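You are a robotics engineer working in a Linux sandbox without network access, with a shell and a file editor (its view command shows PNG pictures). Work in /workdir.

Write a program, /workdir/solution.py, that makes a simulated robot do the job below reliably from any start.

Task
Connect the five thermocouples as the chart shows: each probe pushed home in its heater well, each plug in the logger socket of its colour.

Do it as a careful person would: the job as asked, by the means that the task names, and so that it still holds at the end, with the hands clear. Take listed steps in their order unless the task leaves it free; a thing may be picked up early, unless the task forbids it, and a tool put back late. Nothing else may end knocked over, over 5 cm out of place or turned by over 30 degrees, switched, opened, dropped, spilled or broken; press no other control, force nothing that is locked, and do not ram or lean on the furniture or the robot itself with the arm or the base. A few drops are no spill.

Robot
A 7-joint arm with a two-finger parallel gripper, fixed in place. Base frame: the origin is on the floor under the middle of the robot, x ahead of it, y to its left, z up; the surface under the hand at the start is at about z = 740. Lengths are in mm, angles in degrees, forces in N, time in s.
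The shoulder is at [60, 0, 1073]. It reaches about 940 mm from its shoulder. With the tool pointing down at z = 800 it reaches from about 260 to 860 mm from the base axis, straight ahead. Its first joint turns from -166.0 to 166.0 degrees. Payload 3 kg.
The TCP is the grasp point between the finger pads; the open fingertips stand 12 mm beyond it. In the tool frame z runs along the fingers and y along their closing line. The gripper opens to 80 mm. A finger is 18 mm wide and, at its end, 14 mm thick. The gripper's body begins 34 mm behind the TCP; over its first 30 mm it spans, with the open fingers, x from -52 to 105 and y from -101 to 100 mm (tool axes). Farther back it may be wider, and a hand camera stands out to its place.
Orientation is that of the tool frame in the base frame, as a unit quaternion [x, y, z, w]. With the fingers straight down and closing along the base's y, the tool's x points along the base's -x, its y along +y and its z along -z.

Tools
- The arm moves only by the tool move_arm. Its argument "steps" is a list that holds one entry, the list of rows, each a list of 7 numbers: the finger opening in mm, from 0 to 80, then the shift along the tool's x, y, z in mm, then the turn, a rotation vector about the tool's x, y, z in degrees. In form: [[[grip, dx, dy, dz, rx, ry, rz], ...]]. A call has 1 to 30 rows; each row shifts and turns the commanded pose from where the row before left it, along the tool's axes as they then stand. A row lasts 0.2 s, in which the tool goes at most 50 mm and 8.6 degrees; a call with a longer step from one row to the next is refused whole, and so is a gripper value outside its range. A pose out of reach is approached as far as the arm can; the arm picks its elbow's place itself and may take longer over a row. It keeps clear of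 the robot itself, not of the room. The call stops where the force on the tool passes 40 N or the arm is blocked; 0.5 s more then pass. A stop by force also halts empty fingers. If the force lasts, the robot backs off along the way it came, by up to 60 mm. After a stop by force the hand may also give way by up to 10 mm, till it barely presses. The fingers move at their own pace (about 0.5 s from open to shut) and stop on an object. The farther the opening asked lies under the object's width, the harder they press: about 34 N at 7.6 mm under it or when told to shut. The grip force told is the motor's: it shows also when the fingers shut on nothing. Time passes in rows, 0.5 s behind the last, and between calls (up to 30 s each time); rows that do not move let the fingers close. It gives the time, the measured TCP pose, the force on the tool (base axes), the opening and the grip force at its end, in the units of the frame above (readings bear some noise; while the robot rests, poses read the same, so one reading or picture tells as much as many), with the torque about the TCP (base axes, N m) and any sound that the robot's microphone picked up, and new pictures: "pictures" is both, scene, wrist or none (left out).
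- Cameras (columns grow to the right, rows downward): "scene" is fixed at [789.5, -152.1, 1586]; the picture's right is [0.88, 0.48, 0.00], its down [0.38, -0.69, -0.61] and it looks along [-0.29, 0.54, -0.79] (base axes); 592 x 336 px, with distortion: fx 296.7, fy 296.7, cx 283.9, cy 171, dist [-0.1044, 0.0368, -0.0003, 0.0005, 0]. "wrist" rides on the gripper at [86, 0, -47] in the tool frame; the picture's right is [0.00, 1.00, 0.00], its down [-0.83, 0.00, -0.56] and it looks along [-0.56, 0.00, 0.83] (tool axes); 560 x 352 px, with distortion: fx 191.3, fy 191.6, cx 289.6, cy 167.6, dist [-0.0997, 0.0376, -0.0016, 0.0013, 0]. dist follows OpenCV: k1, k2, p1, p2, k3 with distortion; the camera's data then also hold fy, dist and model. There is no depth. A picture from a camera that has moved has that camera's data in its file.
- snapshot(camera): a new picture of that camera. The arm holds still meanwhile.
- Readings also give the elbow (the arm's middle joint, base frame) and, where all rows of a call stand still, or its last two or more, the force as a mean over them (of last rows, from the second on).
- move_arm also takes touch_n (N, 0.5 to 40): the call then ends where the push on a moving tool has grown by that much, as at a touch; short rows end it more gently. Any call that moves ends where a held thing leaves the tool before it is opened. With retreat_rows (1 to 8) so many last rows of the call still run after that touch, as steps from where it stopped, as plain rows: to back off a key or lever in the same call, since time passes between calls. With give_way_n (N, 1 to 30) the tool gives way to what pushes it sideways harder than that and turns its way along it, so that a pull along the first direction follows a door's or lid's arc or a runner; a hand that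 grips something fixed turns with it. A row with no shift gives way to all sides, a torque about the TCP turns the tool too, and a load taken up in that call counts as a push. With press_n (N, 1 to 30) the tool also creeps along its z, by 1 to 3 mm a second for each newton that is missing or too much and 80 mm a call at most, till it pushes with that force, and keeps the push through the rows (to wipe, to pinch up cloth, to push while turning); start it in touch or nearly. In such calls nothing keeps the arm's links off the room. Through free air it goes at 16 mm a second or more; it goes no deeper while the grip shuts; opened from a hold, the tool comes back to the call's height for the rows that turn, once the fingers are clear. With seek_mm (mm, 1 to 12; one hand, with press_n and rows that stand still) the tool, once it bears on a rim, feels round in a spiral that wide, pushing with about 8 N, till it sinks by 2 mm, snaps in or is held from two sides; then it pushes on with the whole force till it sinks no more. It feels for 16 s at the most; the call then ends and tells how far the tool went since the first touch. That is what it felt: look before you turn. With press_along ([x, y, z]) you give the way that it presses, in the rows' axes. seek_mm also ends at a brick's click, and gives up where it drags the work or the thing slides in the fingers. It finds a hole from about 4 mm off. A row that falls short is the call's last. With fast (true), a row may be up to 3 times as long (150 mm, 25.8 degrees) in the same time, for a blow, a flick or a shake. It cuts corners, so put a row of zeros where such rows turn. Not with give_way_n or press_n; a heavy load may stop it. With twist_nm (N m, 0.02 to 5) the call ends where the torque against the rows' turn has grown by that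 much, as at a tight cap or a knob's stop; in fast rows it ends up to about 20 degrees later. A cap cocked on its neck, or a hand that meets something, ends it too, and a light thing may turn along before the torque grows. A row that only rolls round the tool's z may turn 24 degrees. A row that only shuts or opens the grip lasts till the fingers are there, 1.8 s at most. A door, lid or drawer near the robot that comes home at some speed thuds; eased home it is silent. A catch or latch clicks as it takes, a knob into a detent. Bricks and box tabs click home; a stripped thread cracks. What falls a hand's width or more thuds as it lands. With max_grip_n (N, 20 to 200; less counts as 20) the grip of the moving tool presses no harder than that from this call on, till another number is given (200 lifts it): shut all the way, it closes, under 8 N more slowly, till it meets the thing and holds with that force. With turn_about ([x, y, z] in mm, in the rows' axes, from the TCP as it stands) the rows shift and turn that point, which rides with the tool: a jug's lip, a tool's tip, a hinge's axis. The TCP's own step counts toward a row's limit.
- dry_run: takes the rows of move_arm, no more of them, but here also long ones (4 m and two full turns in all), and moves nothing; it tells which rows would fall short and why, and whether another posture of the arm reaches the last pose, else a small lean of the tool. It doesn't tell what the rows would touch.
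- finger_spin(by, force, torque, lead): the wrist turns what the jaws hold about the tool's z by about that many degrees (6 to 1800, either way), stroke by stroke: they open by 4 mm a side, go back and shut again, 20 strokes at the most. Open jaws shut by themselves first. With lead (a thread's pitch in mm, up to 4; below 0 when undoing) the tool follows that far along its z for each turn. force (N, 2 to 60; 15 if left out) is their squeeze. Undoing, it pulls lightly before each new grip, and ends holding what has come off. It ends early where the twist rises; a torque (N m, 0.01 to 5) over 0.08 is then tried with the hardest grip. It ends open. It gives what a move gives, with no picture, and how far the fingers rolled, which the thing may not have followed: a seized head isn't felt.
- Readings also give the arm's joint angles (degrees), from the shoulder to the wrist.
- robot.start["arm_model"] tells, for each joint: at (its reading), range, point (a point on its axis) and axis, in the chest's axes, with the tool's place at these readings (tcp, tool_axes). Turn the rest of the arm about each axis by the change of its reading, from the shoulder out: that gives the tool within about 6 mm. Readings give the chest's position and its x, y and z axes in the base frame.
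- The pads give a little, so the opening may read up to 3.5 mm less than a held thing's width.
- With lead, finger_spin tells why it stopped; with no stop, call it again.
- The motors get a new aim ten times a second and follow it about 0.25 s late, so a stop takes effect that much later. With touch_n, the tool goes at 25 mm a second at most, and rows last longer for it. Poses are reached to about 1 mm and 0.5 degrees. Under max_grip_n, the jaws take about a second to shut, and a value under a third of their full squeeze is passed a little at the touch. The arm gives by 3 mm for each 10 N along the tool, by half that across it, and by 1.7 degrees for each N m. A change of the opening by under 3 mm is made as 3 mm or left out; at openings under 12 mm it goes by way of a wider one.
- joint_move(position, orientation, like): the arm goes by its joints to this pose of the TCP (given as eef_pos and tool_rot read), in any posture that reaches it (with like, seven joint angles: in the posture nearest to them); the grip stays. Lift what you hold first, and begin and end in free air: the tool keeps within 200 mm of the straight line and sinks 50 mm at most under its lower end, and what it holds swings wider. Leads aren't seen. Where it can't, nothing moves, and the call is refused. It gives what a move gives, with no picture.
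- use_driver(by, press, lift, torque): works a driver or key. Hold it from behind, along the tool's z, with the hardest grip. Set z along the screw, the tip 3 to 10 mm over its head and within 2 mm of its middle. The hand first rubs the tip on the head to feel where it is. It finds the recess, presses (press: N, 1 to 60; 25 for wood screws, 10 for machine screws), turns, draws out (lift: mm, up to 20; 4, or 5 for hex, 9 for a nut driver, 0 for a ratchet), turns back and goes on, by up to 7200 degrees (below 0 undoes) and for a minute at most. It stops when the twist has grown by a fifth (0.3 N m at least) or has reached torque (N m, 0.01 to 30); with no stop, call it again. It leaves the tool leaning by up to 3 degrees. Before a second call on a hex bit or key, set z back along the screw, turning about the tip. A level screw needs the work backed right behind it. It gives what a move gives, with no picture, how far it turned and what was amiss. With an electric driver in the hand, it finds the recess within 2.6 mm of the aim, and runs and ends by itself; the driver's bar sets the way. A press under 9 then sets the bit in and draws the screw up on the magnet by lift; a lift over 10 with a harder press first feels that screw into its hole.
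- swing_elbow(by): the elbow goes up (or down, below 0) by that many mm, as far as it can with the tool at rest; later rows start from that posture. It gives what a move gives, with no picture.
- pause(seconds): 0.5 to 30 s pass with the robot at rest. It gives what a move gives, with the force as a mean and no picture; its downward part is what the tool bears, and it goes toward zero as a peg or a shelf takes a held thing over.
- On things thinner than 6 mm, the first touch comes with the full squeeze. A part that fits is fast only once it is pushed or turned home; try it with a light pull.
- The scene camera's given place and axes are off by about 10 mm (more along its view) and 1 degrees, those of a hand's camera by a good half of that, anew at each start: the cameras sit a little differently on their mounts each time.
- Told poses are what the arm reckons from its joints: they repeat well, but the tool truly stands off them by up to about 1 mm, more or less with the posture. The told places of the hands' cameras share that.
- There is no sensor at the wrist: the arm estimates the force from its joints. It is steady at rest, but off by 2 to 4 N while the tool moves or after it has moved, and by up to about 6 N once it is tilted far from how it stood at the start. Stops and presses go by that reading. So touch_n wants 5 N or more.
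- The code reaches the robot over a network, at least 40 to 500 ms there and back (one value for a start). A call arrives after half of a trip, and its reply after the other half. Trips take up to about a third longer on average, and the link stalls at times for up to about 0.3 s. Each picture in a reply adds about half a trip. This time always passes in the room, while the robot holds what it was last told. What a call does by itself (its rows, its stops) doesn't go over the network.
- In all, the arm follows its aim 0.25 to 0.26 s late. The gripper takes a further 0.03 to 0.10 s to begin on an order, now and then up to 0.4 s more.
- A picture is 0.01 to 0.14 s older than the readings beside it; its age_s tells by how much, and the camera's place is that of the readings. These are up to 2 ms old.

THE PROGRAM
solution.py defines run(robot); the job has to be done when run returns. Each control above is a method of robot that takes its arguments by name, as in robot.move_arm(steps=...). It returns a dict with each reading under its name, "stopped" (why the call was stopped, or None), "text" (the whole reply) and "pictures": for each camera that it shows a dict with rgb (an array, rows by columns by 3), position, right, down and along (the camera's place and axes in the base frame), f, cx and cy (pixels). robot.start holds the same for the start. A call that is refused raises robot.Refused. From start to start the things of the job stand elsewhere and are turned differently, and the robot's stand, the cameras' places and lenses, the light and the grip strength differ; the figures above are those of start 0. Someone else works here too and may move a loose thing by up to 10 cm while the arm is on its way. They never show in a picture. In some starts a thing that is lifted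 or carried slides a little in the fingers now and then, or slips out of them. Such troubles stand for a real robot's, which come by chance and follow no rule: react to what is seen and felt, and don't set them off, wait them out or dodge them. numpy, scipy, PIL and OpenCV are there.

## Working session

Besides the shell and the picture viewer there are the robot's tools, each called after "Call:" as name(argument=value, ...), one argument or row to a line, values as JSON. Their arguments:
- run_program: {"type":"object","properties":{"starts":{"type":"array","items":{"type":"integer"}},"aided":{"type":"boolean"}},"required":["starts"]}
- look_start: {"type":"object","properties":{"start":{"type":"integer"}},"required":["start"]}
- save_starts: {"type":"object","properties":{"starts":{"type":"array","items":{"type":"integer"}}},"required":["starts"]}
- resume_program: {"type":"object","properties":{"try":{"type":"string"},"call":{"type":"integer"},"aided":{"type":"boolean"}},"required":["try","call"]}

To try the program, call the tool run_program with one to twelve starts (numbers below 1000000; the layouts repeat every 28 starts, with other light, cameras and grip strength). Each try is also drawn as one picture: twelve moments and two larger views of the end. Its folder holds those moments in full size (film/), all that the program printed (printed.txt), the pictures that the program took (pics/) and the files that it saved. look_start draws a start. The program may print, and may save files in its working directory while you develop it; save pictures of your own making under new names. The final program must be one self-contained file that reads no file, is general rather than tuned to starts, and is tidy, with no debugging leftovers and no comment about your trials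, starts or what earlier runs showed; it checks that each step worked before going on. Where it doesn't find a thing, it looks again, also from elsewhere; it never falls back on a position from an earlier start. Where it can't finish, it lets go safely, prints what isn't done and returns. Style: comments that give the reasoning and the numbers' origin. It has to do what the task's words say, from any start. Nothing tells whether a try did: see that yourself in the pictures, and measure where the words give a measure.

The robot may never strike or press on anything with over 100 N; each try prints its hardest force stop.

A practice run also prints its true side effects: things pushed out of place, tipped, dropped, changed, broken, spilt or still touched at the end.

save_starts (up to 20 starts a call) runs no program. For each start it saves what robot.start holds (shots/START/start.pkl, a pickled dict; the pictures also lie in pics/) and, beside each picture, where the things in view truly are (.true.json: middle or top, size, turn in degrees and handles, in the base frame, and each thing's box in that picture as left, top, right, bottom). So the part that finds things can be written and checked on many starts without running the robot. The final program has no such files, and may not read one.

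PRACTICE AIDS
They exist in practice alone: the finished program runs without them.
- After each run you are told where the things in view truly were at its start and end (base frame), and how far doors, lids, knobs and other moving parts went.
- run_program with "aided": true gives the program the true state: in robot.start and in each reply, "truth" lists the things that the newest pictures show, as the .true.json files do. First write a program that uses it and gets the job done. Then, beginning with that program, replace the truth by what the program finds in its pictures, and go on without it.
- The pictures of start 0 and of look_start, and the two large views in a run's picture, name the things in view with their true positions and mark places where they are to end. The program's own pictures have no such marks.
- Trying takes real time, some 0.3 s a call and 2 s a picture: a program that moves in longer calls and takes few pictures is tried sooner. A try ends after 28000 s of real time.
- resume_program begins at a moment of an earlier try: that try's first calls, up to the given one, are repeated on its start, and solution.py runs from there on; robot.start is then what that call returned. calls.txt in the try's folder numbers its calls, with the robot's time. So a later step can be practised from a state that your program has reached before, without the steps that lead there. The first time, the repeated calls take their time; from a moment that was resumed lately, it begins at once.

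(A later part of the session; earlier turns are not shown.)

View /workdir/v/a.png

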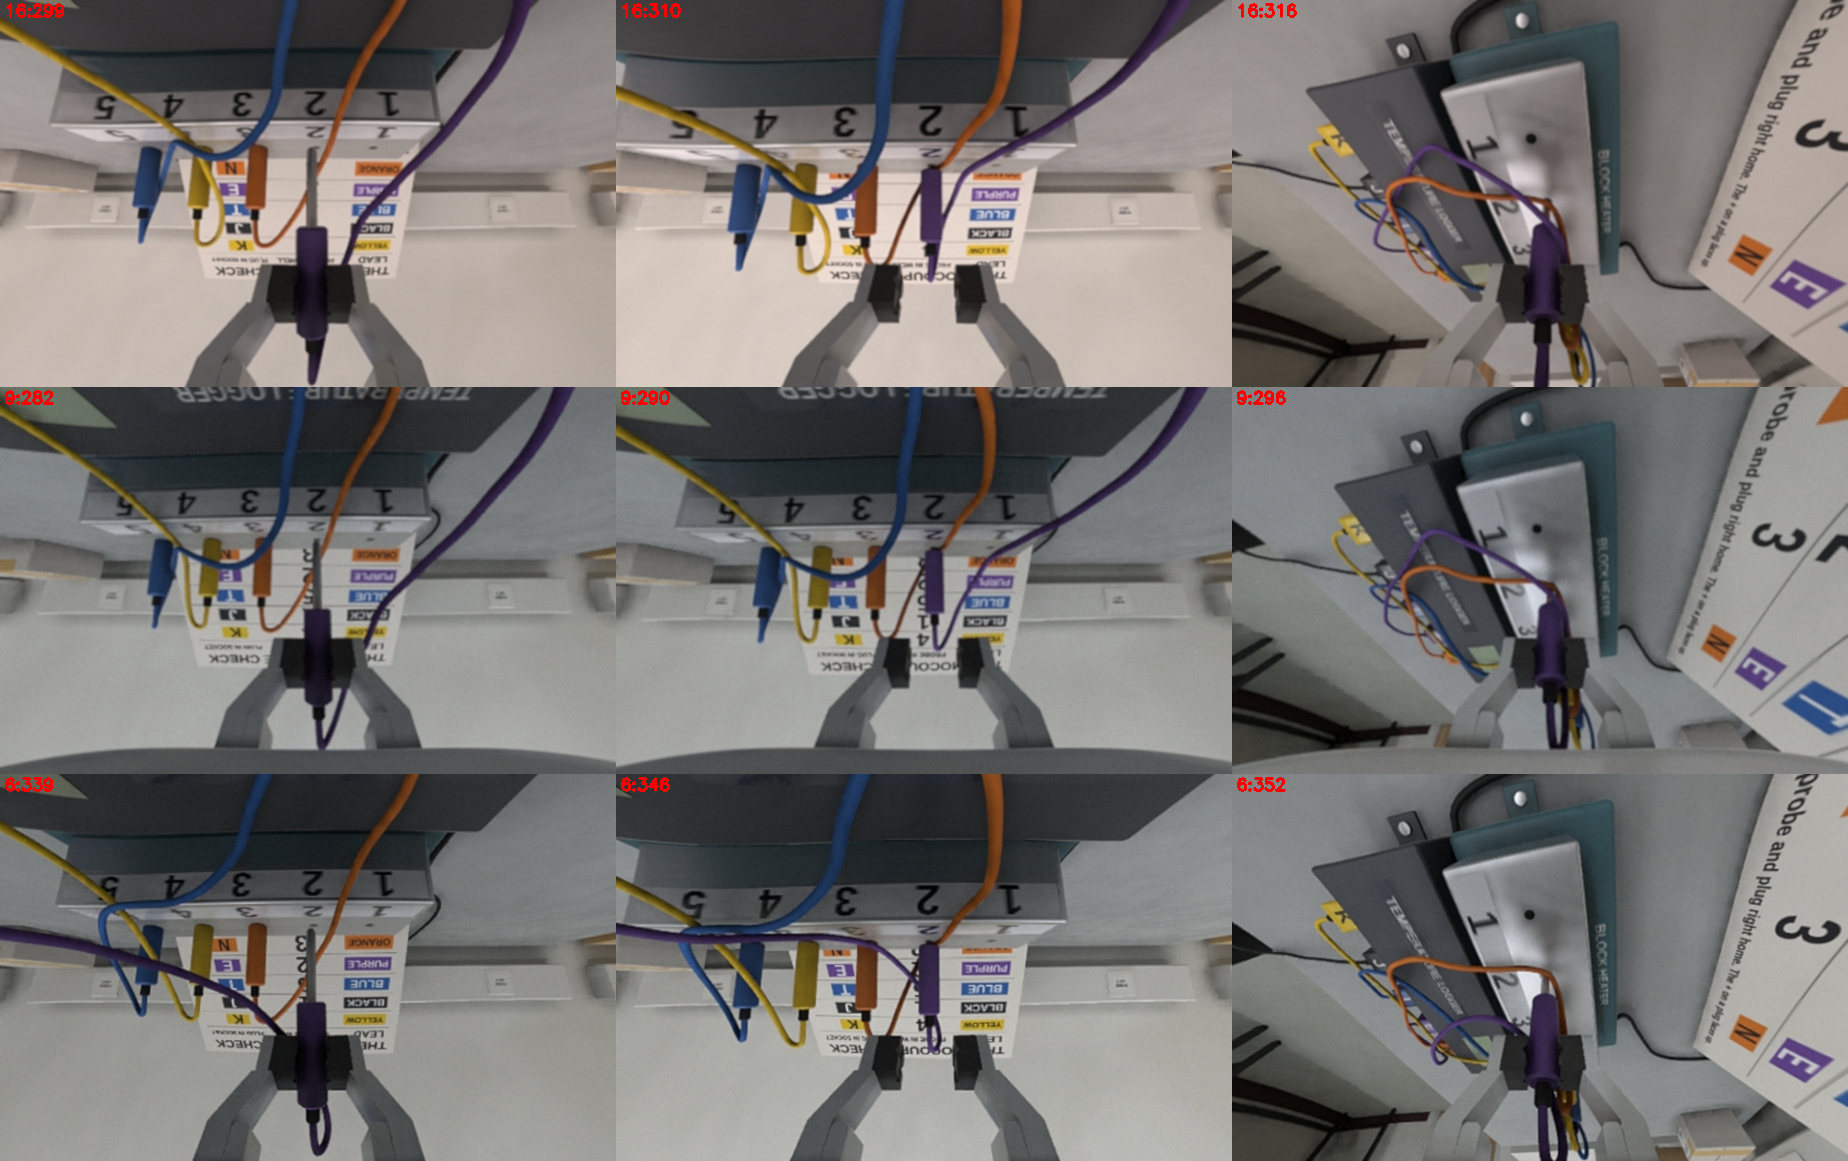

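```bash
cd /workdir && wc -l src/*.py && cat src/60_job.py
```

```text
  143 src/00_head.py
  109 src/10_camera.py
  113 src/20_arm.py
  270 src/30_bench.py
   92 src/35_room.py
  352 src/40_leads.py
  329 src/50_plan.py
  498 src/60_job.py
 1906 total
# ---------------------------------------------------------------- the job

MAX_STEPS, MAX_ROUNDS = 6, 3
MAX_OUT = {PLUG: 1.25, PROBE: 2.0}     # twice the error of measuring how far a part stands out
SNAG_FORCE = 14.0          # well over the 6 N by which the reading drifts
# How a nose may be off: (in the plane between the pads, across it, the pitch
# that a plug then has). A hole takes it from about 1.2 mm and 5 degrees off.
# A plug either has pivoted about its middle, or it lay propped on its pins.
TOUCHES = ([(0, 0, 0), (-2, 0, -6), (2, 0, 4), (-4, 0, -11), (4, 0, 7), (-4.5, 0, -19), (-6, 0, -12), (6, 0, 11)]
           + [(swung, sideways, 2 * swung) for swung in (-1, 1) for sideways in (1.7, -1.7)]
           + [(-8, 0, -15), (8, 0, 15), (-10, 0, -18), (10, 0, 18)])


class Snag(Trouble):
    """The cable is caught; the other leads have to go first."""


class Job:
    def __init__(self, arm):
        self.arm = arm
        self.bench = Bench(arm)
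        self.room = Room(self.bench)
        self.held = None       # the Part in the fingers, posed in the tool frame
        self.taken = None      # the Grasp that picked it up
        self.failed = []       # Grasps that caught nothing, or the wrong thing
        self.unsure = set()    # parts that are in their seats, but maybe not home
        self.swings = {}       # for each seated part, the turns left to reseat it with

    # -- getting about

    def go(self, *path, **options):
        stopped = self.arm.move(*path, **options)
        if stopped:
            raise (Snag if "touch_n" in options else Trouble)("the hand was " + str(stopped))

    def route(self, goal):
        return self.room.route(self.arm.here, goal, max(self.arm.opening, self.arm.grip), self.held)

    def arrive(self, path, **options):
        """Follows a path, takes a picture and checks that the hand got there."""
        self.go(*path, settle=2, pictures=PICTURES, **options)
        miss = path[-1][0].inverse() @ self.arm.pose
        if np.linalg.norm(miss.p) > 8 or np.linalg.norm(turn_vector(miss.R)) > 4:
            raise Trouble("the arm fell short")

    # -- looking

    def sight(self):
        return Sight(self.arm.view(), self.bench)

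    def views(self, eyes):
        """The scene from these camera places, of which the first is high up."""
        arm, sights = self.arm, []
        arm.grip = 80.0
        for eye in eyes:
            pose = camera_pose(eye, azimuth_of(self.bench.logger.x))
            outward = unit((pose.p - SHOULDER) * [1, 1, 0])
            distance = (pose.p - SHOULDER) @ outward
            stop = upright_stop(pose.p + outward * max(330 - distance, 0), winding(pose))
            self.go(*self.route(stop), settle=2, pictures="wrist")
            if not sights and max(abs(arm.joints[[2, 4]])) > 35:
                arm.repose(*stop)
                arm.look()
            sights.append(self.sight())
        return Scene(sights, self.bench)

    def survey(self, centre):
        """Three views of a place, none from straight above it, where the
        ceiling light glares on the plugs. Notes the loose parts they show."""
        logger = self.bench.logger
        side = self.room.side(centre)
        scene = self.views([centre * [1, 1, 0] + logger.R @ [-back, side * out, TABLE_Z + height]
                            for back, out, height in ((190, 0, 310), (90, 70, 250), (110, -50, 250))])
        for key in itertools.product(COLOURS, (PLUG, PROBE)):
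            if key not in self.room.seated:
                part, known = scene.find(*key), self.room.loose.get(key)
                if known is not None and np.linalg.norm(known.pose.p - centre) < 200:
                    del self.room.loose[key]
                # A poor match does not oust what was seen somewhere else.
                if (part is not None and np.linalg.norm(part.pose.p - centre) < 330
                        and (part.match > 0.65 or key not in self.room.loose)):
                    part.free = scene.free_length(part)
                    self.room.loose[key] = part
        return scene

    def locate(self, colour, shape):
        """Looks where the part was last seen, then all round the logger."""
        key, logger = (colour, shape), self.bench.logger
        places = [logger.at(u, v, 0) for u, v in ((0, 0), (60, 280), (60, -280), (150, 440), (150, -440))]
        for _ in range(8):
            known = self.room.loose.get(key)
            if known is None and not places:
                break
            centre = known.pose.p if known else places.pop(0)
            scene = self.survey(centre)
            part = self.room.loose.get(key)
            if part is not None and np.linalg.norm(part.pose.p - centre) < 130:
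                return part, scene
        raise Trouble("it is nowhere to be seen")

    # -- taking and leaving

    def untried(self, grasps):
        """The first few grasps that have not failed before."""
        return itertools.islice((g for g in grasps if not any(map(g.resembles, self.failed))), 10)

    def can_reach(self, grasp, part=None, put=None):
        """Whether the arm really gets to a grasp, and with the part to its
        seat or to the Grasp that puts it down."""
        room, lifted = self.room, grasp.raised(HOVER)
        try:
            path = self.route(lifted) + [grasp.pose, lifted]
            if put is not None:
                path += room.route(lifted, put.raised(HOVER), grasp.width, as_held(part, grasp.pose)) + [put.pose]
            elif part is not None:
                held = as_held(part, grasp.pose)
                path += room.delivery(lifted, held) + [room.seat(*part.key).pose @ held.pose.inverse()]
        except Trouble:
            return False
        return self.arm.can_follow(*path)

    def hover(self, grasp):
        arm, pose = self.arm, grasp.pose
        path = self.route(grasp.raised(HOVER))
        # Fingers that point away from the robot bend the wrist back to its
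        # limit, unless the forearm is rolled over first.
        away = wrap(azimuth_of(pose.z) - azimuth_of(pose.p - SHOULDER))
        if angle_between(pose.z, -UP) > 40 and abs(away) < 45 and np.linalg.norm(pose.p - SHOULDER) < 830:
            high, heading = grasp.raised(TABLE_Z + 230 - pose.p[2])
            if arm.repose(high, heading, 135 if heading < azimuth_of(pose.p - SHOULDER) else -135):
                path = [grasp.raised(HOVER)]
        arm.grip = grasp.opening
        self.arrive(path)

    def lower(self, pose, feel=False):
        """Down to a pose, the last of the way gently; False if something is in
        the way. To feel for the table it aims 5 mm lower: the arm gives 3 mm
        before it senses 10 N."""
        stopped = self.arm.move(pose.shifted(UP * 18), step=5, touch_n=12)
        if not stopped:
            stopped = self.arm.move(pose.shifted(-UP * 5 * feel), step=2.5, touch_n=9)
        down = self.arm.pose.p[2] < pose.p[2] + 4.5
        if stopped:
            self.arm.move(self.arm.pose.shifted(UP * 0.6))
        return down

    def take(self, part, grasp):
        """Picks a part up and lifts it."""
        arm = self.arm
        self.failed.append(grasp)
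        self.hover(grasp)
        # It may have been moved since the survey, so it is measured afresh.
        now = fit_part([self.sight()], part, (6, 6, 0.3, 0.01, 10 if part.tilt > 1 else 0.3, 10), (9, 6, 3, 2))
        shift = now.pose.p - part.pose.p
        skew = wrap(azimuth_of(now.pose.x) - azimuth_of(part.pose.x))
        debug("hover", round(now.match, 2), shift.round(1), round(skew, 1))
        pose = upright(now.pose.p * [1, 1, 0], skew) @ grasp.pose.shifted(-part.pose.p * [1, 1, 0])
        if (now.match < 0.4 or np.linalg.norm(shift) > 6 or abs(skew) > 12
                or not self.room.fits(pose, grasp.opening, self.room.fixed, 1, -1)):
            raise Trouble("it is not where it was seen")
        self.close(grasp.moved(pose), now)
        self.go(arm.pose.shifted(UP * HOVER), step=12, settle=2, pictures=PICTURES)
        self.check_grip()
        self.failed.pop()
        debug("held", truly(arm, self.held, True))

    def close(self, grasp, part):
        """From above a grasp, down and onto the part."""
        if not self.lower(grasp.pose):
            raise Trouble("the fingers did not get all the way down")
        self.arm.set_grip(0, pictures=PICTURES)
        self.taken = grasp.moved(self.arm.pose)
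        self.check_grip()
        self.held = as_held(part, self.arm.pose)

    def check_grip(self):
        # The pads give by up to 3.5 mm.
        if not -4 < self.arm.opening - self.taken.width < 1.5:
            raise Trouble(f"the fingers are {self.arm.opening:.1f} mm apart")

    def put_down(self, grasp):
        self.arrive(self.route(grasp.raised(30)), step=20, touch_n=SNAG_FORCE)
        self.lower(grasp.pose)
        self.let_go(grasp.opening)

    def let_go(self, opening):
        self.held = None
        self.arm.set_grip(opening)
        self.arm.move(self.arm.pose.shifted(-self.arm.pose.z * HOVER), step=12, settle=2, pictures=PICTURES)

    def recover(self):
        """Empties the hand, if possible where it took its load, and raises it."""
        arm = self.arm
        if self.held is not None and arm.opening > 1:
            heading, lean = heading_and_lean(self.taken.pose.R)
            try:
                # The very same pose may need a posture that the arm has left since.
                for swing, share in itertools.product((0, 30, -30, 60), (1, 0.6)):
                    axes = turn(UP * swing) @ turn(share * lean) @ tool_axes(heading)
                    back = self.taken.moved(Pose(self.taken.pose.p + UP, axes))
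                    if (self.room.fits(back.pose, back.opening, self.room.fixed, 1, -1)
                            and arm.can_follow(*self.route(back.raised(30)), back.pose)):
                        return self.put_down(back)
            except Trouble as trouble:
                print("while laying it back:", trouble)
            below = [arm.pose.shifted(-UP * drop) for drop in span(0, max(arm.pose.p[2] - TABLE_Z - 16, 5), 5)]
            arm.move(*itertools.takewhile(lambda pose: self.room.fits(pose, arm.opening, self.room.solids(self.held)),
                                          below), touch_n=9)
        self.let_go(min(arm.opening + 12, 80) if arm.grip == 0 else arm.grip)

    # -- making a part handy

    def shift(self, part, scene, grasps):
        """Lays a part down where it is handy; False if it cannot be taken."""
        grasps = list(itertools.islice(filter(self.can_reach, self.untried(grasps)), 4))
        solids = self.room.solids(part)
        for laid, change in itertools.islice(self.room.resting_places(part, scene), 25 if grasps else 0):
            for grasp in grasps:
                # The part squares up to the fingers, so their skew counts as turned already.
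                skew = wrap(4 * (winding(grasp.pose) - azimuth_of(part.pose.x))) / 4
                spin = turn(UP * (change - skew))
                offset = grasp.pose.p - part.pose.p * [1, 1, 0] - UP * (underside(part) - TABLE_Z - 1)
                put = grasp.moved(Pose(laid.pose.p * [1, 1, 0] + spin @ offset, spin @ grasp.pose.R))
                if (self.room.allows(put, solids) and abs(winding(put.pose) - winding(grasp.pose)) < 185
                        and self.can_reach(grasp, part, put)):
                    debug("shift", self.bench.logger.to_local(laid.pose.p).round(), change, "w", grasp.width)
                    self.take(part, grasp)
                    self.put_down(put)
                    self.room.loose[part.key] = laid
                    return True
        return False

    def tow(self, part, scene):
        """Draws a part out by its cable; False if that cannot be done."""
        plans = (plan for plan in self.room.tows(part, scene) if not any(map(plan[0].resembles, self.failed)))
        for grasp, pull, laid in itertools.islice(plans, 6):
            if self.can_reach(grasp):
                self.failed.append(grasp)
                debug("tow", self.bench.logger.to_local(grasp.pose.p).round(), (pull @ self.bench.logger.R).round())
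                self.hover(grasp)
                if self.lower(grasp.pose, feel=True):
                    self.arm.set_grip(0)
                if not 0.5 < self.arm.opening < 5:
                    raise Trouble("the fingers missed the cable")
                start = self.arm.pose.shifted(UP * TOW_HEIGHT)
                self.room.loose[part.key] = laid
                self.arm.move(start, start.shifted(pull), step=5, touch_n=12)
                self.let_go(grasp.opening)
                return True
        return False

    # -- seating

    def depth(self, seat):
        """How far the held part still is from home."""
        return float((seat.pose.p - (self.arm.pose @ self.held.pose).p) @ seat.pose.x)

    def entries(self, seat, home):
        """Gets the nose into its hole, and yields the pose to push on to.

        A part pivots easily between the pads, so its nose may be off in the
        plane between them, and rubbing it about would only pivot it more.
        It is set down lightly at one place after another instead."""
        arm, way, nose = self.arm, seat.pose.x, seat.shape.nose
        tip = seat.pose.at(seat.shape.half[0] + nose, 0, 0)
        for swung, sideways, pitch in TOUCHES:
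            offset = swung * np.cross(home.y, way) + sideways * home.y
            spin = turn(home.y * pitch * (seat.shape is PLUG))
            aim = Pose(tip + offset + spin @ (home.p - tip), spin @ home.R)
            if swung and not self.room.fits(aim, arm.opening, self.room.fixed, 2, 0):
                continue
            arm.move(aim.shifted(-way * (nose + 5)), step=5, swing=4, touch_n=9)
            arm.move(aim.shifted(-way * (nose + 3)), aim.shifted(-way * 0.4 * nose), step=1.5, touch_n=8)
            if seat.shape is PROBE and swung and self.depth(seat) < nose - 4:
                # There is no room to lean the hand more; coming back over the well sets a probe straight.
                aim = home.shifted(0.25 * offset)
                arm.move(aim.shifted(-way * self.depth(seat)), aim.shifted(-way * 0.4 * nose), step=1.2, touch_n=10)
            self.check_grip()
            debug("entered", swung, sideways, round(nose - self.depth(seat), 1), (arm.force @ seat.pose.R).round(1))
            if self.depth(seat) < 0.7 * nose:
                yield aim
            self.go(arm.pose.shifted(-way * max(nose + 4 - self.depth(seat), 3)), step=4)

    def push(self, home, seat):
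        """Pushes the held part on till it snaps home and lets go; False if it jams."""
        arm, stops = self.arm, []
        # Push fits take up to 25 N, and the reading may be 6 N off; the arm gives up to 21 mm for that.
        for force in (22, 35):
            if not stops or "snap" not in arm.heard:
                arm.move(home.shifted(seat.pose.x * 24), step=1.5, touch_n=force, pictures=PICTURES)
                stops.append(self.depth(seat))
                debug("pushed", round(self.depth(seat), 1), (self.arm.force @ seat.pose.R).round(1), "snap" * ("snap" in arm.heard))
        if "snap" not in arm.heard and stops[-1] > 5:
            return False
        self.unsure.discard(seat.key)
        # A cable under its handle stops a probe 3.5 mm short.
        if "snap" not in arm.heard or (seat.shape is PROBE and 2.6 < stops[0] < 5.5):
            self.unsure.add(seat.key)
        self.room.note_seated(seat)
        self.let_go(2 * seat.shape.half[1] + 9)
        return True

    def insert(self, seat):
        home = seat.pose @ self.held.pose.inverse()
        before = home.shifted(-seat.pose.x * (seat.shape.nose + 14))
        self.go(before, step=10, touch_n=SNAG_FORCE, pictures=PICTURES)
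        self.arm.heard.discard("snap")
        if not any(self.push(aim, seat) for aim in itertools.islice(self.entries(seat, home), 3)):
            self.arm.move(self.arm.pose.shifted(-seat.pose.x * seat.shape.nose), before, step=4)
            raise Trouble("it does not go in")

    def seat(self, part, grasp):
        seat = self.room.seat(*part.key)
        self.take(part, grasp)
        self.arrive(self.room.delivery(self.arm.here, self.held), step=20, touch_n=SNAG_FORCE)
        debug("held", truly(self.arm, self.held, True))
        self.insert(seat)
        # A probe's cable curls round behind it, away from the side that it came from.
        self.swings[seat.key] = [self.room.side(part.pose.p) * swing for swing in (100, 100, -100, -100)]
        self.settle(seat)

    def standing_out(self, seat):
        """How far a part stands out of its seat, seen from where the hand is
        after letting it go; None if it is not there."""
        if seat.shape is PLUG:
            pose = Pose(seat.pose.p + UP * (HOVER + 8), tool_axes(azimuth_of(seat.pose.x)))
        else:
            axes = tool_axes(azimuth_of(self.bench.heater.x), PROBE_LEAN)
            pose = Pose(seat.pose.p - (HOVER + 15) * axes[:, 2], axes)
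        for aside in (0, 25, -25):
            stop = pose.shifted(aside * pose.y + abs(aside) * UP)
            if np.linalg.norm(self.arm.pose.p - stop.p) > 22:
                self.arrive(self.route((stop, winding(stop))))
            sight = self.sight()
            out = sight.probe_out(seat) if seat.shape is PROBE else Scene([sight], self.bench).plug_out(seat)
            debug("out", out and round(out, 1), truly(self.arm, seat))
            if out is not None:
                return out
        return None

    def reseat(self, seat, swing):
        """Draws a part back and pushes it home again. A probe is turned
        meanwhile, so that a cable caught under its handle swings aside."""
        arm, plug = self.arm, seat.shape is PLUG
        heading = azimuth_of((self.bench.logger if plug else self.bench.heater).x)
        # So high on a handle, the palm clears the cables of the other probes.
        grasp = Grasp(Pose(seat.pose.p + UP * (7 if plug else 18), tool_axes(heading)),
                      2 * seat.shape.half[1] + 11, 2 * seat.shape.half[1])
        self.hover(grasp)
        self.close(grasp, seat)
        turned, heard = Pose(arm.pose.p, tool_axes(heading + swing)), arm.heard - {"snap"}
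        # The arm gives up to 8 mm before the push fit does.
        self.go(arm.pose.shifted(-seat.pose.x * 20), step=2, pictures=PICTURES)
        if not plug:
            arm.move((turned.shifted(UP * 20), heading + swing), swing=6, twist_nm=1.0, settle=2, pictures=PICTURES)
        arm.heard = heard
        if plug:
            self.insert(seat)
        elif not self.push(Pose(turned.p, arm.pose.R), seat):
            self.let_go(grasp.opening)

    def settle(self, seat):
        """Makes sure that a part is home: it also snaps in on top of a cable,
        and then stands out by 3 mm."""
        swings = self.swings.setdefault(seat.key, [100, -100])
        while True:
            out = self.standing_out(seat)
            if out is None:
                del self.room.seated[seat.key]
                self.unsure.discard(seat.key)
                raise Trouble("it is not in its seat")
            if out < MAX_OUT[seat.shape] and seat.key not in self.unsure:
                return
            self.unsure.add(seat.key)
            if not swings:
                return
            self.reseat(seat, swings.pop(0))

    # -- the order of work

    def take_stock(self):
        """The colours in the order of plugging: on each side from the logger
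        outward, so that each cable is laid on top of those before it."""
        logger, outward = self.bench.logger, dict.fromkeys(COLOURS, 999.0)
        for side in (-1, 1):
            self.survey(logger.at(60, side * 280, 0))
        for (colour, shape), part in self.room.loose.items():
            if shape is PLUG:
                # Both the plug and the stretch of cable behind it count; to the left is above 0.
                leg = logger.to_local(part.pose.p - np.outer(span(0, CABLE_LENGTH / 2, 10), part.pose.x))
                distances = np.linalg.norm(leg - [-90, 0, 0], axis=1)
                outward[colour] = np.copysign(distances[0] + distances.min(), leg[0, 1]) / 2
        debug("outward", {k: round(v) for k, v in outward.items()})

        def urgency(colour):
            # Between the sides: a cable to an outer well passes the inner ones, so its probe should come later.
            beyond = sum(other / outward[colour] > 1 for other in outward.values())
            return beyond, abs(self.bench.well_of[colour] - 2)

        return sorted(COLOURS, key=urgency, reverse=True)

    def advance(self, key, steps):
        """One step with a part: seats it, or else makes it handy."""
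        part, scene = self.locate(*key)
        debug("==", part.colour, part.shape.name, self.bench.logger.to_local(part.pose.p).round(), round(wrap(azimuth_of(part.pose.x) - azimuth_of(self.bench.logger.x))), round(part.match, 2), "free", part.free, truly(self.arm, part))
        seat = self.room.seat(*key)
        if np.linalg.norm(part.pose.p - seat.pose.p) < 10:      # a cable only hid it
            return self.room.note_seated(seat)
        # A tilt is seen only roughly, so at first such a part is laid flat.
        if (not part.covered and part.tilt < 7 + 5 * steps
                and (part.shape is PROBE or scene.imprint(part) > MIN_IMPRINT)):
            for grasp in self.untried(self.room.grasps(working_grasps, part, scene)):
                if self.can_reach(grasp, part):
                    return self.seat(part, grasp)
        if not ((not part.covered and self.shift(part, scene, self.room.grasps(moving_grasps, part, scene)))
                or self.tow(part, scene) or self.shift(part, scene, self.room.grasps(moving_grasps, part))):
            raise Trouble("there is no way to take it")

    def make_way(self, key):
        """Parks a probe that a later cable would sweep into the logger's corner."""
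        known = self.room.loose.get(key)
        # Its own plug may have dragged it by some 150 mm since it was seen.
        if known is not None and self.room.swept().query(known.pose.p)[0] < 150:
            part, scene = self.locate(*key)
            gap = self.room.swept().query(part.pose.to_world([[0, 0, 0], [55, 0, 0]]))[0].min()
            debug("==", part.colour, "park", self.bench.logger.to_local(part.pose.p).round(), round(wrap(azimuth_of(part.pose.x) - azimuth_of(self.bench.logger.x))), round(part.match, 2), "free", part.free, "gap", round(gap))
            # Carried over a lead that lies on its cable, it would get linked with it.
            if gap < SWEEP_GAP / 2 and not PROBE.nose + PROBE.half[0] < part.free < FREE_ENOUGH:
                self.shift(part, scene, self.room.grasps(moving_grasps, part, scene))

    def attempt(self, key, action, *arguments):
        """Returns what went wrong, or None."""
        try:
            action(*arguments)
        except Trouble as trouble:
            print(f"{key[0]} {key[1].name}: {trouble}")
            self.recover()
            return trouble
        return None

    def connect(self, key):
        for steps in range(MAX_STEPS):
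            if (key in self.room.seated or (steps > 1 and key not in self.room.loose)
                    or isinstance(self.attempt(key, self.advance, key, steps), Snag)):
                break

    def inspect(self):
        """Looks everything over from above, as later work may have pulled on
        a lead; returns the seated parts that need a closer look."""
        logger = self.bench.logger
        front = self.views([logger.at(*eye) for eye in ((-130, 0, 310), (-110, 60, 230), (-110, -60, 230))])
        back = self.views([logger.at(*eye) for eye in ((0, -60, 270), (0, 60, 270))])
        amiss, popped = [], "pop" in self.arm.heard      # the sound of a push fit coming out
        self.arm.heard.clear()
        for key, seat in self.room.seated.items():
            outs = [front.plug_out(seat)] if seat.shape is PLUG else [s.probe_out(seat) for s in back.sights]
            debug("inspect", key[0], key[1].name, outs)
            if popped or key in self.unsure or not any(out is not None and out < MAX_OUT[seat.shape] for out in outs):
                amiss.append(seat)
        return amiss

    def undone(self):
        return [key for key in itertools.product(COLOURS, (PLUG, PROBE))
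                if key not in self.room.seated or key in self.unsure]

    def work(self):
        """All plugs go first, as a connected lead hangs across the sockets
        beside its own. The probes go in reverse, so no two cables get linked."""
        order = self.take_stock()
        for _ in range(MAX_ROUNDS):
            self.failed.clear()
            # What fails at first may work once the other leads have gone, hence twice.
            for colour in 2 * order:
                if colour in self.room.unplugged():
                    self.connect((colour, PLUG))
                    if colour not in self.room.unplugged():
                        self.attempt((colour, PROBE), self.make_way, (colour, PROBE))
            for colour in 2 * [colour for colour, shape in reversed(self.room.seated) if shape is PLUG]:
                self.connect((colour, PROBE))
            for seat in self.inspect():
                self.attempt(seat.key, self.settle, seat)
            if not self.undone():
                break
        self.views([self.bench.logger.at(-150, 0, 330)])


def run(robot):
    try:
        job = Job(Arm(robot))
    except Trouble as trouble:
        return print("Nothing is connected:", trouble)
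    try:
        job.work()
    except Trouble as trouble:
        print("Giving up:", trouble)
        job.recover()
    undone = [f"{colour} {shape.name}" for colour, shape in job.undone()]
    print("Not home: " + ", ".join(undone) if undone else "All five thermocouples are connected.")
```

```bash
cd /workdir && cat src/50_plan.py
```

```text
# ---------------------------------------------------------------- planning

HOVER = 55.0          # the last look is taken from this far above a grasp
PROBE_LEAN = 45.0
CORNER = (-70.0, 190.0)    # where a plug passes the logger's corner, in its frame
SWEEP_GAP = 40.0       # a cable that is drawn along bows out by about this much
PEEL_HEIGHT = 250.0    # lifts a lead's loop off the table, but not its other end
TOW_HEIGHT = 8.0      # fingers that draw a cable pass over other cables


class Grasp:
    """A tool pose, the opening to come down with, and the width of the catch."""

    def __init__(self, pose, opening, width):
        self.pose, self.opening, self.width = pose, opening, width

    def moved(self, pose):
        return Grasp(pose, self.opening, self.width)

    def resembles(self, other):
        change = self.pose.inverse() @ other.pose
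        return np.linalg.norm(change.p) < 3 and np.linalg.norm(turn_vector(change.R)) < 7

    def raised(self, by):
        return self.pose.shifted(UP * by), winding(self.pose)


def as_held(part, tool):
    """A part with its pose in the tool frame, once the closing pads have
    centred it and squared it up."""
    lying = tool.inverse() @ part.pose
    if abs(lying.y[1]) < 0.7:
        return Part(part.colour, part.shape, lying)
    along = unit(lying.x * [1, 0, 1])
    across = np.array([0, 1.0 if part.shape is PROBE else np.sign(lying.y[1]), 0])
    return Part(part.colour, part.shape,
                Pose(lying.p * [1, 0, 1], np.stack([along, across, np.cross(along, across)], 1)))


def fingertips_at(point, axes, height):
    """The tool pose whose lowest fingertip edge is at this height over point."""
    drop = FINGER_TIP * abs(axes[2, 2]) + FINGER_HALF_WIDTH * abs(axes[2, 0])
    ahead = axes[:, 2] * [1, 1, 0] * FINGER_TIP / 2
    return Pose(point * [1, 1, 0] - ahead + UP * (height + drop), axes)


def floor_under(height):
    """The surface at about this height, not counting a cable or two on it."""
    for floor in TABLE_Z + np.array([0.0, LOGGER_SIZE[2], WELL_HEIGHT]):
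        if abs(height - floor) < 8:
            return floor
    return max(height, TABLE_Z)


def underside(part):
    return floor_under(part.pose.p[2] - np.abs(part.pose.R[2, 1:]) @ part.shape.half[1:])


def working_grasps(part):
    """Grasps from which a part can go straight into its seat, best first.

    A plug is taken across its width with the camera behind it. A probe has to
    be tipped upright, and the hand fits neither flat on the table nor flat
    over the logger: so it leans half of the way when it takes the probe, and
    the other half at the well. The camera is then on the tip's side."""
    azimuth, floor, width = azimuth_of(part.pose.x), underside(part), 2 * part.shape.half[1]
    if part.shape is PLUG:
        # At 5 mm up the fingers pass over cables that lie beside the plug.
        for lean, gap, opening in itertools.product((0, 20), (1.5, 5.0), (39, 33)):
            yield Grasp(fingertips_at(part.pose.at(-1, 0, 0), tool_axes(azimuth, lean), floor + gap), opening, width)
    else:
        for skew, opening in itertools.product((0, 8, -8), (28, 22)):
            axes = tool_axes(azimuth + skew + 180, PROBE_LEAN, azimuth + skew)
            yield Grasp(fingertips_at(part.pose.p, axes, floor + 0.8), opening + abs(skew) / 4, width)


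def moving_grasps(part):
    """Grasps that are good enough to put a part somewhere else."""
    outward, azimuth = azimuth_of(part.pose.p - SHOULDER), azimuth_of(part.pose.x)
    length, width, _ = 2 * part.shape.half

    def across(skews, leans):
        for gap, skew, lean, back in itertools.product((1.0, 4.0), skews, leans, (0, 180)):
            heading = azimuth + skew + back
            toward = heading if abs(wrap(heading - outward)) < 90 else heading + 180
            yield Grasp(fingertips_at(part.pose.p, tool_axes(heading, lean, toward), underside(part) + gap),
                        width + 10 + abs(skew) / 2.2, width)

    yield from across((0,) if part.shape is PLUG else (0, 15, -15, 30, -30), (0, 25))
    # Beside the equipment the hand only fits lengthwise. It then takes the end
    # faces just above the nose and the relief; leaning, it gets a whole corner of a plug.
    for lean, toward, heading in itertools.product((20, 32, 10, 2), (90, -90), (90, -90)):
        axes = tool_axes(azimuth + heading, lean, azimuth + toward)
        above, downhill = RELIEF_RADIUS, 0.0
        if part.shape is PLUG:
            above = max(above, PIN_GAP / 2 * np.sin(np.radians(lean)) + PIN_RADIUS)
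            downhill = -6 * np.sign(axes[2, 0])
        yield Grasp(Pose(part.pose.p + axes @ [downhill, 0, -FINGER_TIP - above - 0.4], axes), length + 8, length)
    yield from across((0, 15, -15), (10, 30, 38))


class Room:
    """What the hand has to keep clear of, and the plans that follow from it."""

    def __init__(self, bench):
        self.bench = bench
        self.fixed = list(fixtures(bench).values())
        self.loose, self.seated = {}, {}       # Parts by (colour, shape)

    def seat(self, colour, shape):
        """The part as it sits when it is home."""
        if shape is PLUG:
            logger, middle = self.bench.logger, SOCKET_HOLES[self.bench.socket_of[colour]].mean(0)
            pose = Pose(logger.to_world(middle) - logger.x * shape.half[0], logger.R)
        else:
            heater, well = self.bench.heater, WELLS[self.bench.well_of[colour]]
            pose = Pose(heater.to_world(well) + UP * shape.half[0], heater.R @ turn([0, 90, 0]))
        return Part(colour, shape, pose)

    def note_seated(self, seat):
        self.seated[seat.key] = seat
        self.loose.pop(seat.key, None)

    def solids(self, but=None):
        """The first 25 mm of cable on a seated part are too stiff to push aside."""
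        parts = {**self.loose, **self.seated}
        return self.fixed + [part.box(25.0 * (key in self.seated)) for key, part in parts.items()
                             if but is None or key != but.key]

    def fits(self, pose, opening, solids, margin=6.0, finger_margin=1.0, load=()):
        body = pose.to_world(HAND_POINTS)
        fingers = pose.to_world(np.concatenate([finger_points(opening), np.reshape(load, (-1, 3))]))
        return body[:, 2].min() > TABLE_Z + 5 and all(
            box.distance(pose.p) > 300 or (box.distance(fingers).min() > finger_margin
                                           and box.distance(body).min() > margin) for box in solids)

    def allows(self, grasp, solids, spare=0.0):
        return (in_reach(grasp.pose, 10 + 2 * spare)
                and self.fits(grasp.pose, grasp.opening, solids, 6 + spare, 1 + spare / 2))

    def uncluttered(self, grasp, scene, colour, body=None):
        """True if the fingers would catch nothing besides what they go for."""
        pose, half_width = grasp.pose, grasp.width / 2
        tips = pose.to_world([[-FINGER_HALF_WIDTH, 0, FINGER_TIP], [FINGER_HALF_WIDTH, 0, FINGER_TIP]])
        lowest = tips[:, 2].min()
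        middle = tips[tips[:, 2] < lowest + 4].mean(0)
        along = unit(np.cross(pose.y, UP))
        ys = span(-grasp.opening / 2 - 14, grasp.opening / 2 + 14, 1.5)
        floor = grid(middle * [1, 1, 0] + UP * (floor_under(lowest - 4) + CABLE_RADIUS),
                     pose.y, along, ys, span(-11, 11, 1.5))
        others = [name for name in COLOURS if name != colour]
        checks = [(name, floor[:, abs(ys) < half_width - 2.5] + UP * 13) for name in others if name != "black"]
        if lowest - floor[0, 0, 2] < CABLE_RADIUS + 0.4:
            # A part's own shadow and side reach some 4 mm beyond it.
            checks += [(name, floor[:, abs(ys) > half_width + (4.5 if name in (colour, "black") else 0)])
                       for name in COLOURS]
        return all((scene.looks(name, points, beside=body if name == colour else None) > 0.33).sum() < 4
                   for name, points in checks if points.size)

    def clutter(self, scene, colours):
        """The points of the table that leads of these colours lie on."""
        logger = self.bench.logger
        top = grid(logger.at(0, 0, CABLE_RADIUS), logger.x, logger.y,
                   span(TABLE_EDGE, 260, 2.5), span(-560, 560, 2.5))
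        return np.concatenate([top[scene.looks(name, top) > 0.33] for name in colours] + [[SHOULDER]])

    def grasps(self, choices, part, scene=None):
        """The choices that fit; with a scene, only those clear of cables."""
        solids = self.solids(part)
        return (grasp for grasp in choices(part) if self.allows(grasp, solids)
                and (scene is None or self.uncluttered(grasp, scene, part.colour, part.box())))

    def handy(self, part, solids):
        """True if a part left here can be taken even if it settles a bit off."""
        place = self.bench.logger.to_local(part.pose.p)
        nose = self.bench.logger.to_local(part.pose.at(part.shape.half[0] + part.shape.nose, 0, 0))
        return place[0] > TABLE_EDGE + 55 and nose[0] > TABLE_EDGE and all(
            self.allows(next(working_grasps(Part(part.colour, part.shape, part.pose @ upright(np.zeros(3), yaw)))),
                        solids, 10) for yaw in (0, 12, -12))

    def side(self, point):
        """1 to the left of the logger's middle, -1 to the right."""
        return 1 if self.bench.logger.to_local(point)[1] > 0 else -1

    def unplugged(self):
        return [colour for colour in COLOURS if (colour, PLUG) not in self.seated]

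    def swept(self):
        """Points of the table that cables have yet to be drawn across: those
        of leads at the back are pulled tight round the logger's corner."""
        logger, points = self.bench.logger, [SHOULDER[None]]
        for probe in filter(None, (self.loose.get((colour, PROBE)) for colour in self.unplugged())):
            if logger.to_local(probe.tail)[0] > LOGGER_SIZE[0]:
                leg = probe.pose.p - np.outer(span(-50, CABLE_LENGTH / 2, 15), probe.pose.x)
                points += [leg + t * (logger.at(u, self.side(probe.tail) * v, 0) - leg)
                           for u, v in itertools.product((0, CORNER[0]), (LOGGER_SIZE[1] / 2, CORNER[1]))
                           for t in span(0, 1, 0.05)]
        return cKDTree(np.concatenate(points))

    def resting_places(self, part, scene):
        """Free places to lay a part where it is handy, the cheapest first.
        Costs are in mm of carrying."""
        logger, solids, swept = self.bench.logger, self.solids(part), self.swept()
        key = (part.colour, PROBE if part.shape is PLUG else PLUG)
        anchor = (self.seated.get(key) or self.loose.get(key) or part).tail
        # A probe's cable goes along with it; half of a plug's stays where it lies.
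        clutter = cKDTree(self.clutter(scene, [c for c in COLOURS if c != part.colour or part.shape is PLUG]))
        places = grid(logger.at(0, 0, part.shape.half[2]), logger.x, logger.y,
                      span(-120, 160, 20), span(-440, 440, 20)).reshape(-1, 3)
        carried = np.linalg.norm(places - part.pose.p, axis=1)
        if part.shape is PLUG:
            extra = 0.3 * np.linalg.norm(places - logger.at(-70, 0, 0), axis=1)
        else:
            # Its cable should not come to lie on a lead that has yet to be moved.
            later, bend = cKDTree(self.clutter(scene, self.unplugged())), anchor - 50 * logger.x
            extra = 200 * np.any([later.query(places + t * (bend - places))[0] < 12 for t in span(0, 1, 0.07)], 0)
        choices = []
        for change in span(-180, 165, 15):
            way = level(azimuth_of(part.pose.x) + change)
            reach = np.linalg.norm(places - 60 * way - anchor, axis=1)
            gap = np.min([clutter.query(places + k * way)[0] for k in (-15, 0, 15)]
                         + [box.distance(places + k * way) for box in solids for k in (-25, 0, 40)], 0)
            cost = carried + extra + abs(change) + 10 * np.maximum(38 - gap, 0)
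            if part.shape is PROBE:
                # Spare cable bulges out behind the probe, and should stay on the table.
                bulge = logger.to_local(places - 60 * way)[:, 0] - (CABLE_LENGTH - 90 - reach) / 2
                cost += (2 * np.maximum(TABLE_EDGE - bulge, 0)
                         + 4 * sum(np.maximum(SWEEP_GAP - swept.query(places + k * way)[0], 0) for k in (0, 55)))
            choices += [(cost[i], i, change)
                        for i in np.flatnonzero((gap > 16) & (reach < CABLE_LENGTH - 90) & (carried > 35))]
        for _, i, change in sorted(choices):
            laid = Part(part.colour, part.shape, upright(places[i], azimuth_of(part.pose.x) + change))
            if self.handy(laid, solids):
                yield laid, change

    def pinches(self, colour, cable, seen, scene):
        """(index, grasp) for points of a traced cable, from its start on."""
        solids = self.solids()
        for i in range(3, len(cable) - 2, 2):
            point, along = cable[i], cable[i + 2] - cable[i - 2]
            if (seen[i - 1:i + 2].min() < 0.25 or self.bench.logger.to_local(point)[0] < TABLE_EDGE + 8
                    or point[2] > cable[0, 2] + 15):
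                continue
            for skew, back in itertools.product((0, 25, -25), (180, 0)):
                axes = tool_axes(azimuth_of(along) + back + skew)
                grasp = Grasp(fingertips_at(point, axes, max(TABLE_Z, point[2] - 9)), 15 + abs(skew) / 3,
                              2 * CABLE_RADIUS + 0.5 + abs(skew) / 2.5)
                if self.allows(grasp, solids) and self.uncluttered(grasp, scene, colour):
                    yield i, grasp
                    break

    def tows(self, part, scene):
        """(grasp, pull, outcome) that draw a part by its cable, the most promising
        first. The pulls are nearly straight, as a cable drawn sideways springs back."""
        cable, seen = scene.cable(part)
        solids, logger, start = self.solids(part), self.bench.logger, part.pose.p
        clutter, width = cKDTree(self.clutter(scene, set(COLOURS) - {part.colour})), part.shape.half[1]
        least, plans = max(40, part.free + 20) if part.covered else 40, []
        for i, grasp in list(self.pinches(part.colour, cable, seen, scene))[:16:2]:
            for veer, length in itertools.product(span(-30, 30, 10), span(40, 180, 20)):
                pull = length * level(azimuth_of(cable[i] - start) + veer)
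                way = (cable[i] + pull - start) * [1, 1, 0]
                travel = np.linalg.norm(way) - TRACE_STEP * i - np.linalg.norm(part.tail - start)
                track = start + np.outer(span(0, travel, 5), unit(way))
                if (travel > least and logger.to_local(track[-1])[0] > TABLE_EDGE + 70
                        and logger.to_local(start + way)[0] > TABLE_EDGE - 20):
                    # In mm of pulling: what scrapes along the equipment, runs over other
                    # leads or ends near them; a far pinch makes the outcome less sure.
                    scrape = np.maximum(width + 5 - np.min([box.distance(track) for box in self.fixed], 0), 0)
                    gaps = clutter.query(track)[0]
                    cost = (length + 2 * (i + abs(veer)) + 2 * scrape.sum() + 8 * (gaps < width).sum()
                            + 8 * max(30 - gaps[-1], 0))
                    laid = Part(part.colour, part.shape, upright(
                        track[-1] * [1, 1, 0] + UP * (TABLE_Z + part.shape.half[2]), azimuth_of(-way)))
                    # Needing a second tow is as bad as 250 mm more.
                    plans += [(cost + 250 * (not final), final, grasp, pull, laid) for final in (True, False)]
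        for _, final, grasp, pull, laid in sorted(plans, key=lambda plan: plan[0]):
            if (not final or any(self.allows(g, self.fixed, 6) for g in moving_grasps(laid))) and all(
                    self.allows(grasp.moved(grasp.pose.shifted(UP * TOW_HEIGHT + t * pull)), solids)
                    for t in span(0, 1, 0.125)):
                yield grasp, pull, laid

    def route(self, start, goal, opening, held=None):
        """A path between two (pose, heading): up, across and down, as low as
        clears everything. The hand turns upright, so that the ends of its
        body cannot dip under a cable."""
        (first, facing), (last, heading) = start, goal
        solids = self.solids(held)
        load = () if held is None else held.pose.to_world(
            np.r_[held.shape.corners, [[held.shape.half[0] + held.shape.nose, 0, 0]]])
        # A plug goes round the logger's corner, so that its cable stays on the table.
        (u, v, _), (_, bound, _) = self.bench.logger.to_local([first.p, last.p])
        corner = self.bench.logger.at(CORNER[0], np.clip(v, -CORNER[1], CORNER[1]), 0)
        rounding = held is not None and held.shape is PLUG and u > CORNER[0] and abs(bound) < min(abs(v), CORNER[1])
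        places = np.array([first.p] + [corner] * bool(rounding) + [last.p]) * [1, 1, 0]
        covered = np.cumsum(np.r_[0, np.linalg.norm(np.diff(places, axis=0), axis=1) + 1e-3])
        headings = facing + (heading - facing) * covered / covered[-1]
        lowest = max(first.p[2], last.p[2])
        for height in span(lowest, max(lowest, TABLE_Z + 340), 15):
            stops = places + UP * height
            if held is not None:
                # Rising at a slant keeps the cable slack.
                stops[0] += min(0.7 * (height - first.p[2]), covered[1] / 2) * unit(places[1] - places[0])
            path = [upright_stop(p, h) for p, h in zip(stops, headings)]
            if abs(heading - facing) < 25:
                path[0], path[-1] = (Pose(stops[0], first.R), facing), (Pose(stops[-1], last.R), heading)
            path.append(goal)
            if all(self.fits(p, opening, solids, *((14, 14) if p.p[2] > height - 1 else (4, 1)), load)
                   for p, _ in list(along_path(start, path, 20, 10))[1:]):
                return path
        raise Trouble("there is no free way for the hand")

    def delivery(self, start, held):
        """The path that brings a lifted part to just before its seat."""
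        logger, seat = self.bench.logger, self.seat(held.colour, held.shape)
        before = (seat.pose @ held.pose.inverse()).shifted(-seat.pose.x * (held.shape.nose + 20))
        if held.shape is PROBE:
            before = before.shifted(-logger.x * 50)
        path = self.route(start, (before, winding(before)), 2 * held.shape.half[1], held)
        earlier = [part for (colour, _), part in self.loose.items() if colour not in self.unplugged()]
        if held.shape is PLUG and self.side(start[0].p) in [self.side(part.pose.p) for part in earlier]:
            # Drawn along the table, the loop would catch on the leads before it.
            # So it is peeled off the table first, and laid down on top of them.
            for i, height in enumerate((PEEL_HEIGHT, PEEL_HEIGHT / 2)[:len(path) - 2]):
                pose, heading = path[i]
                path[i] = pose.shifted(UP * max(TABLE_Z + height - pose.p[2], 0)), heading
        return path
```

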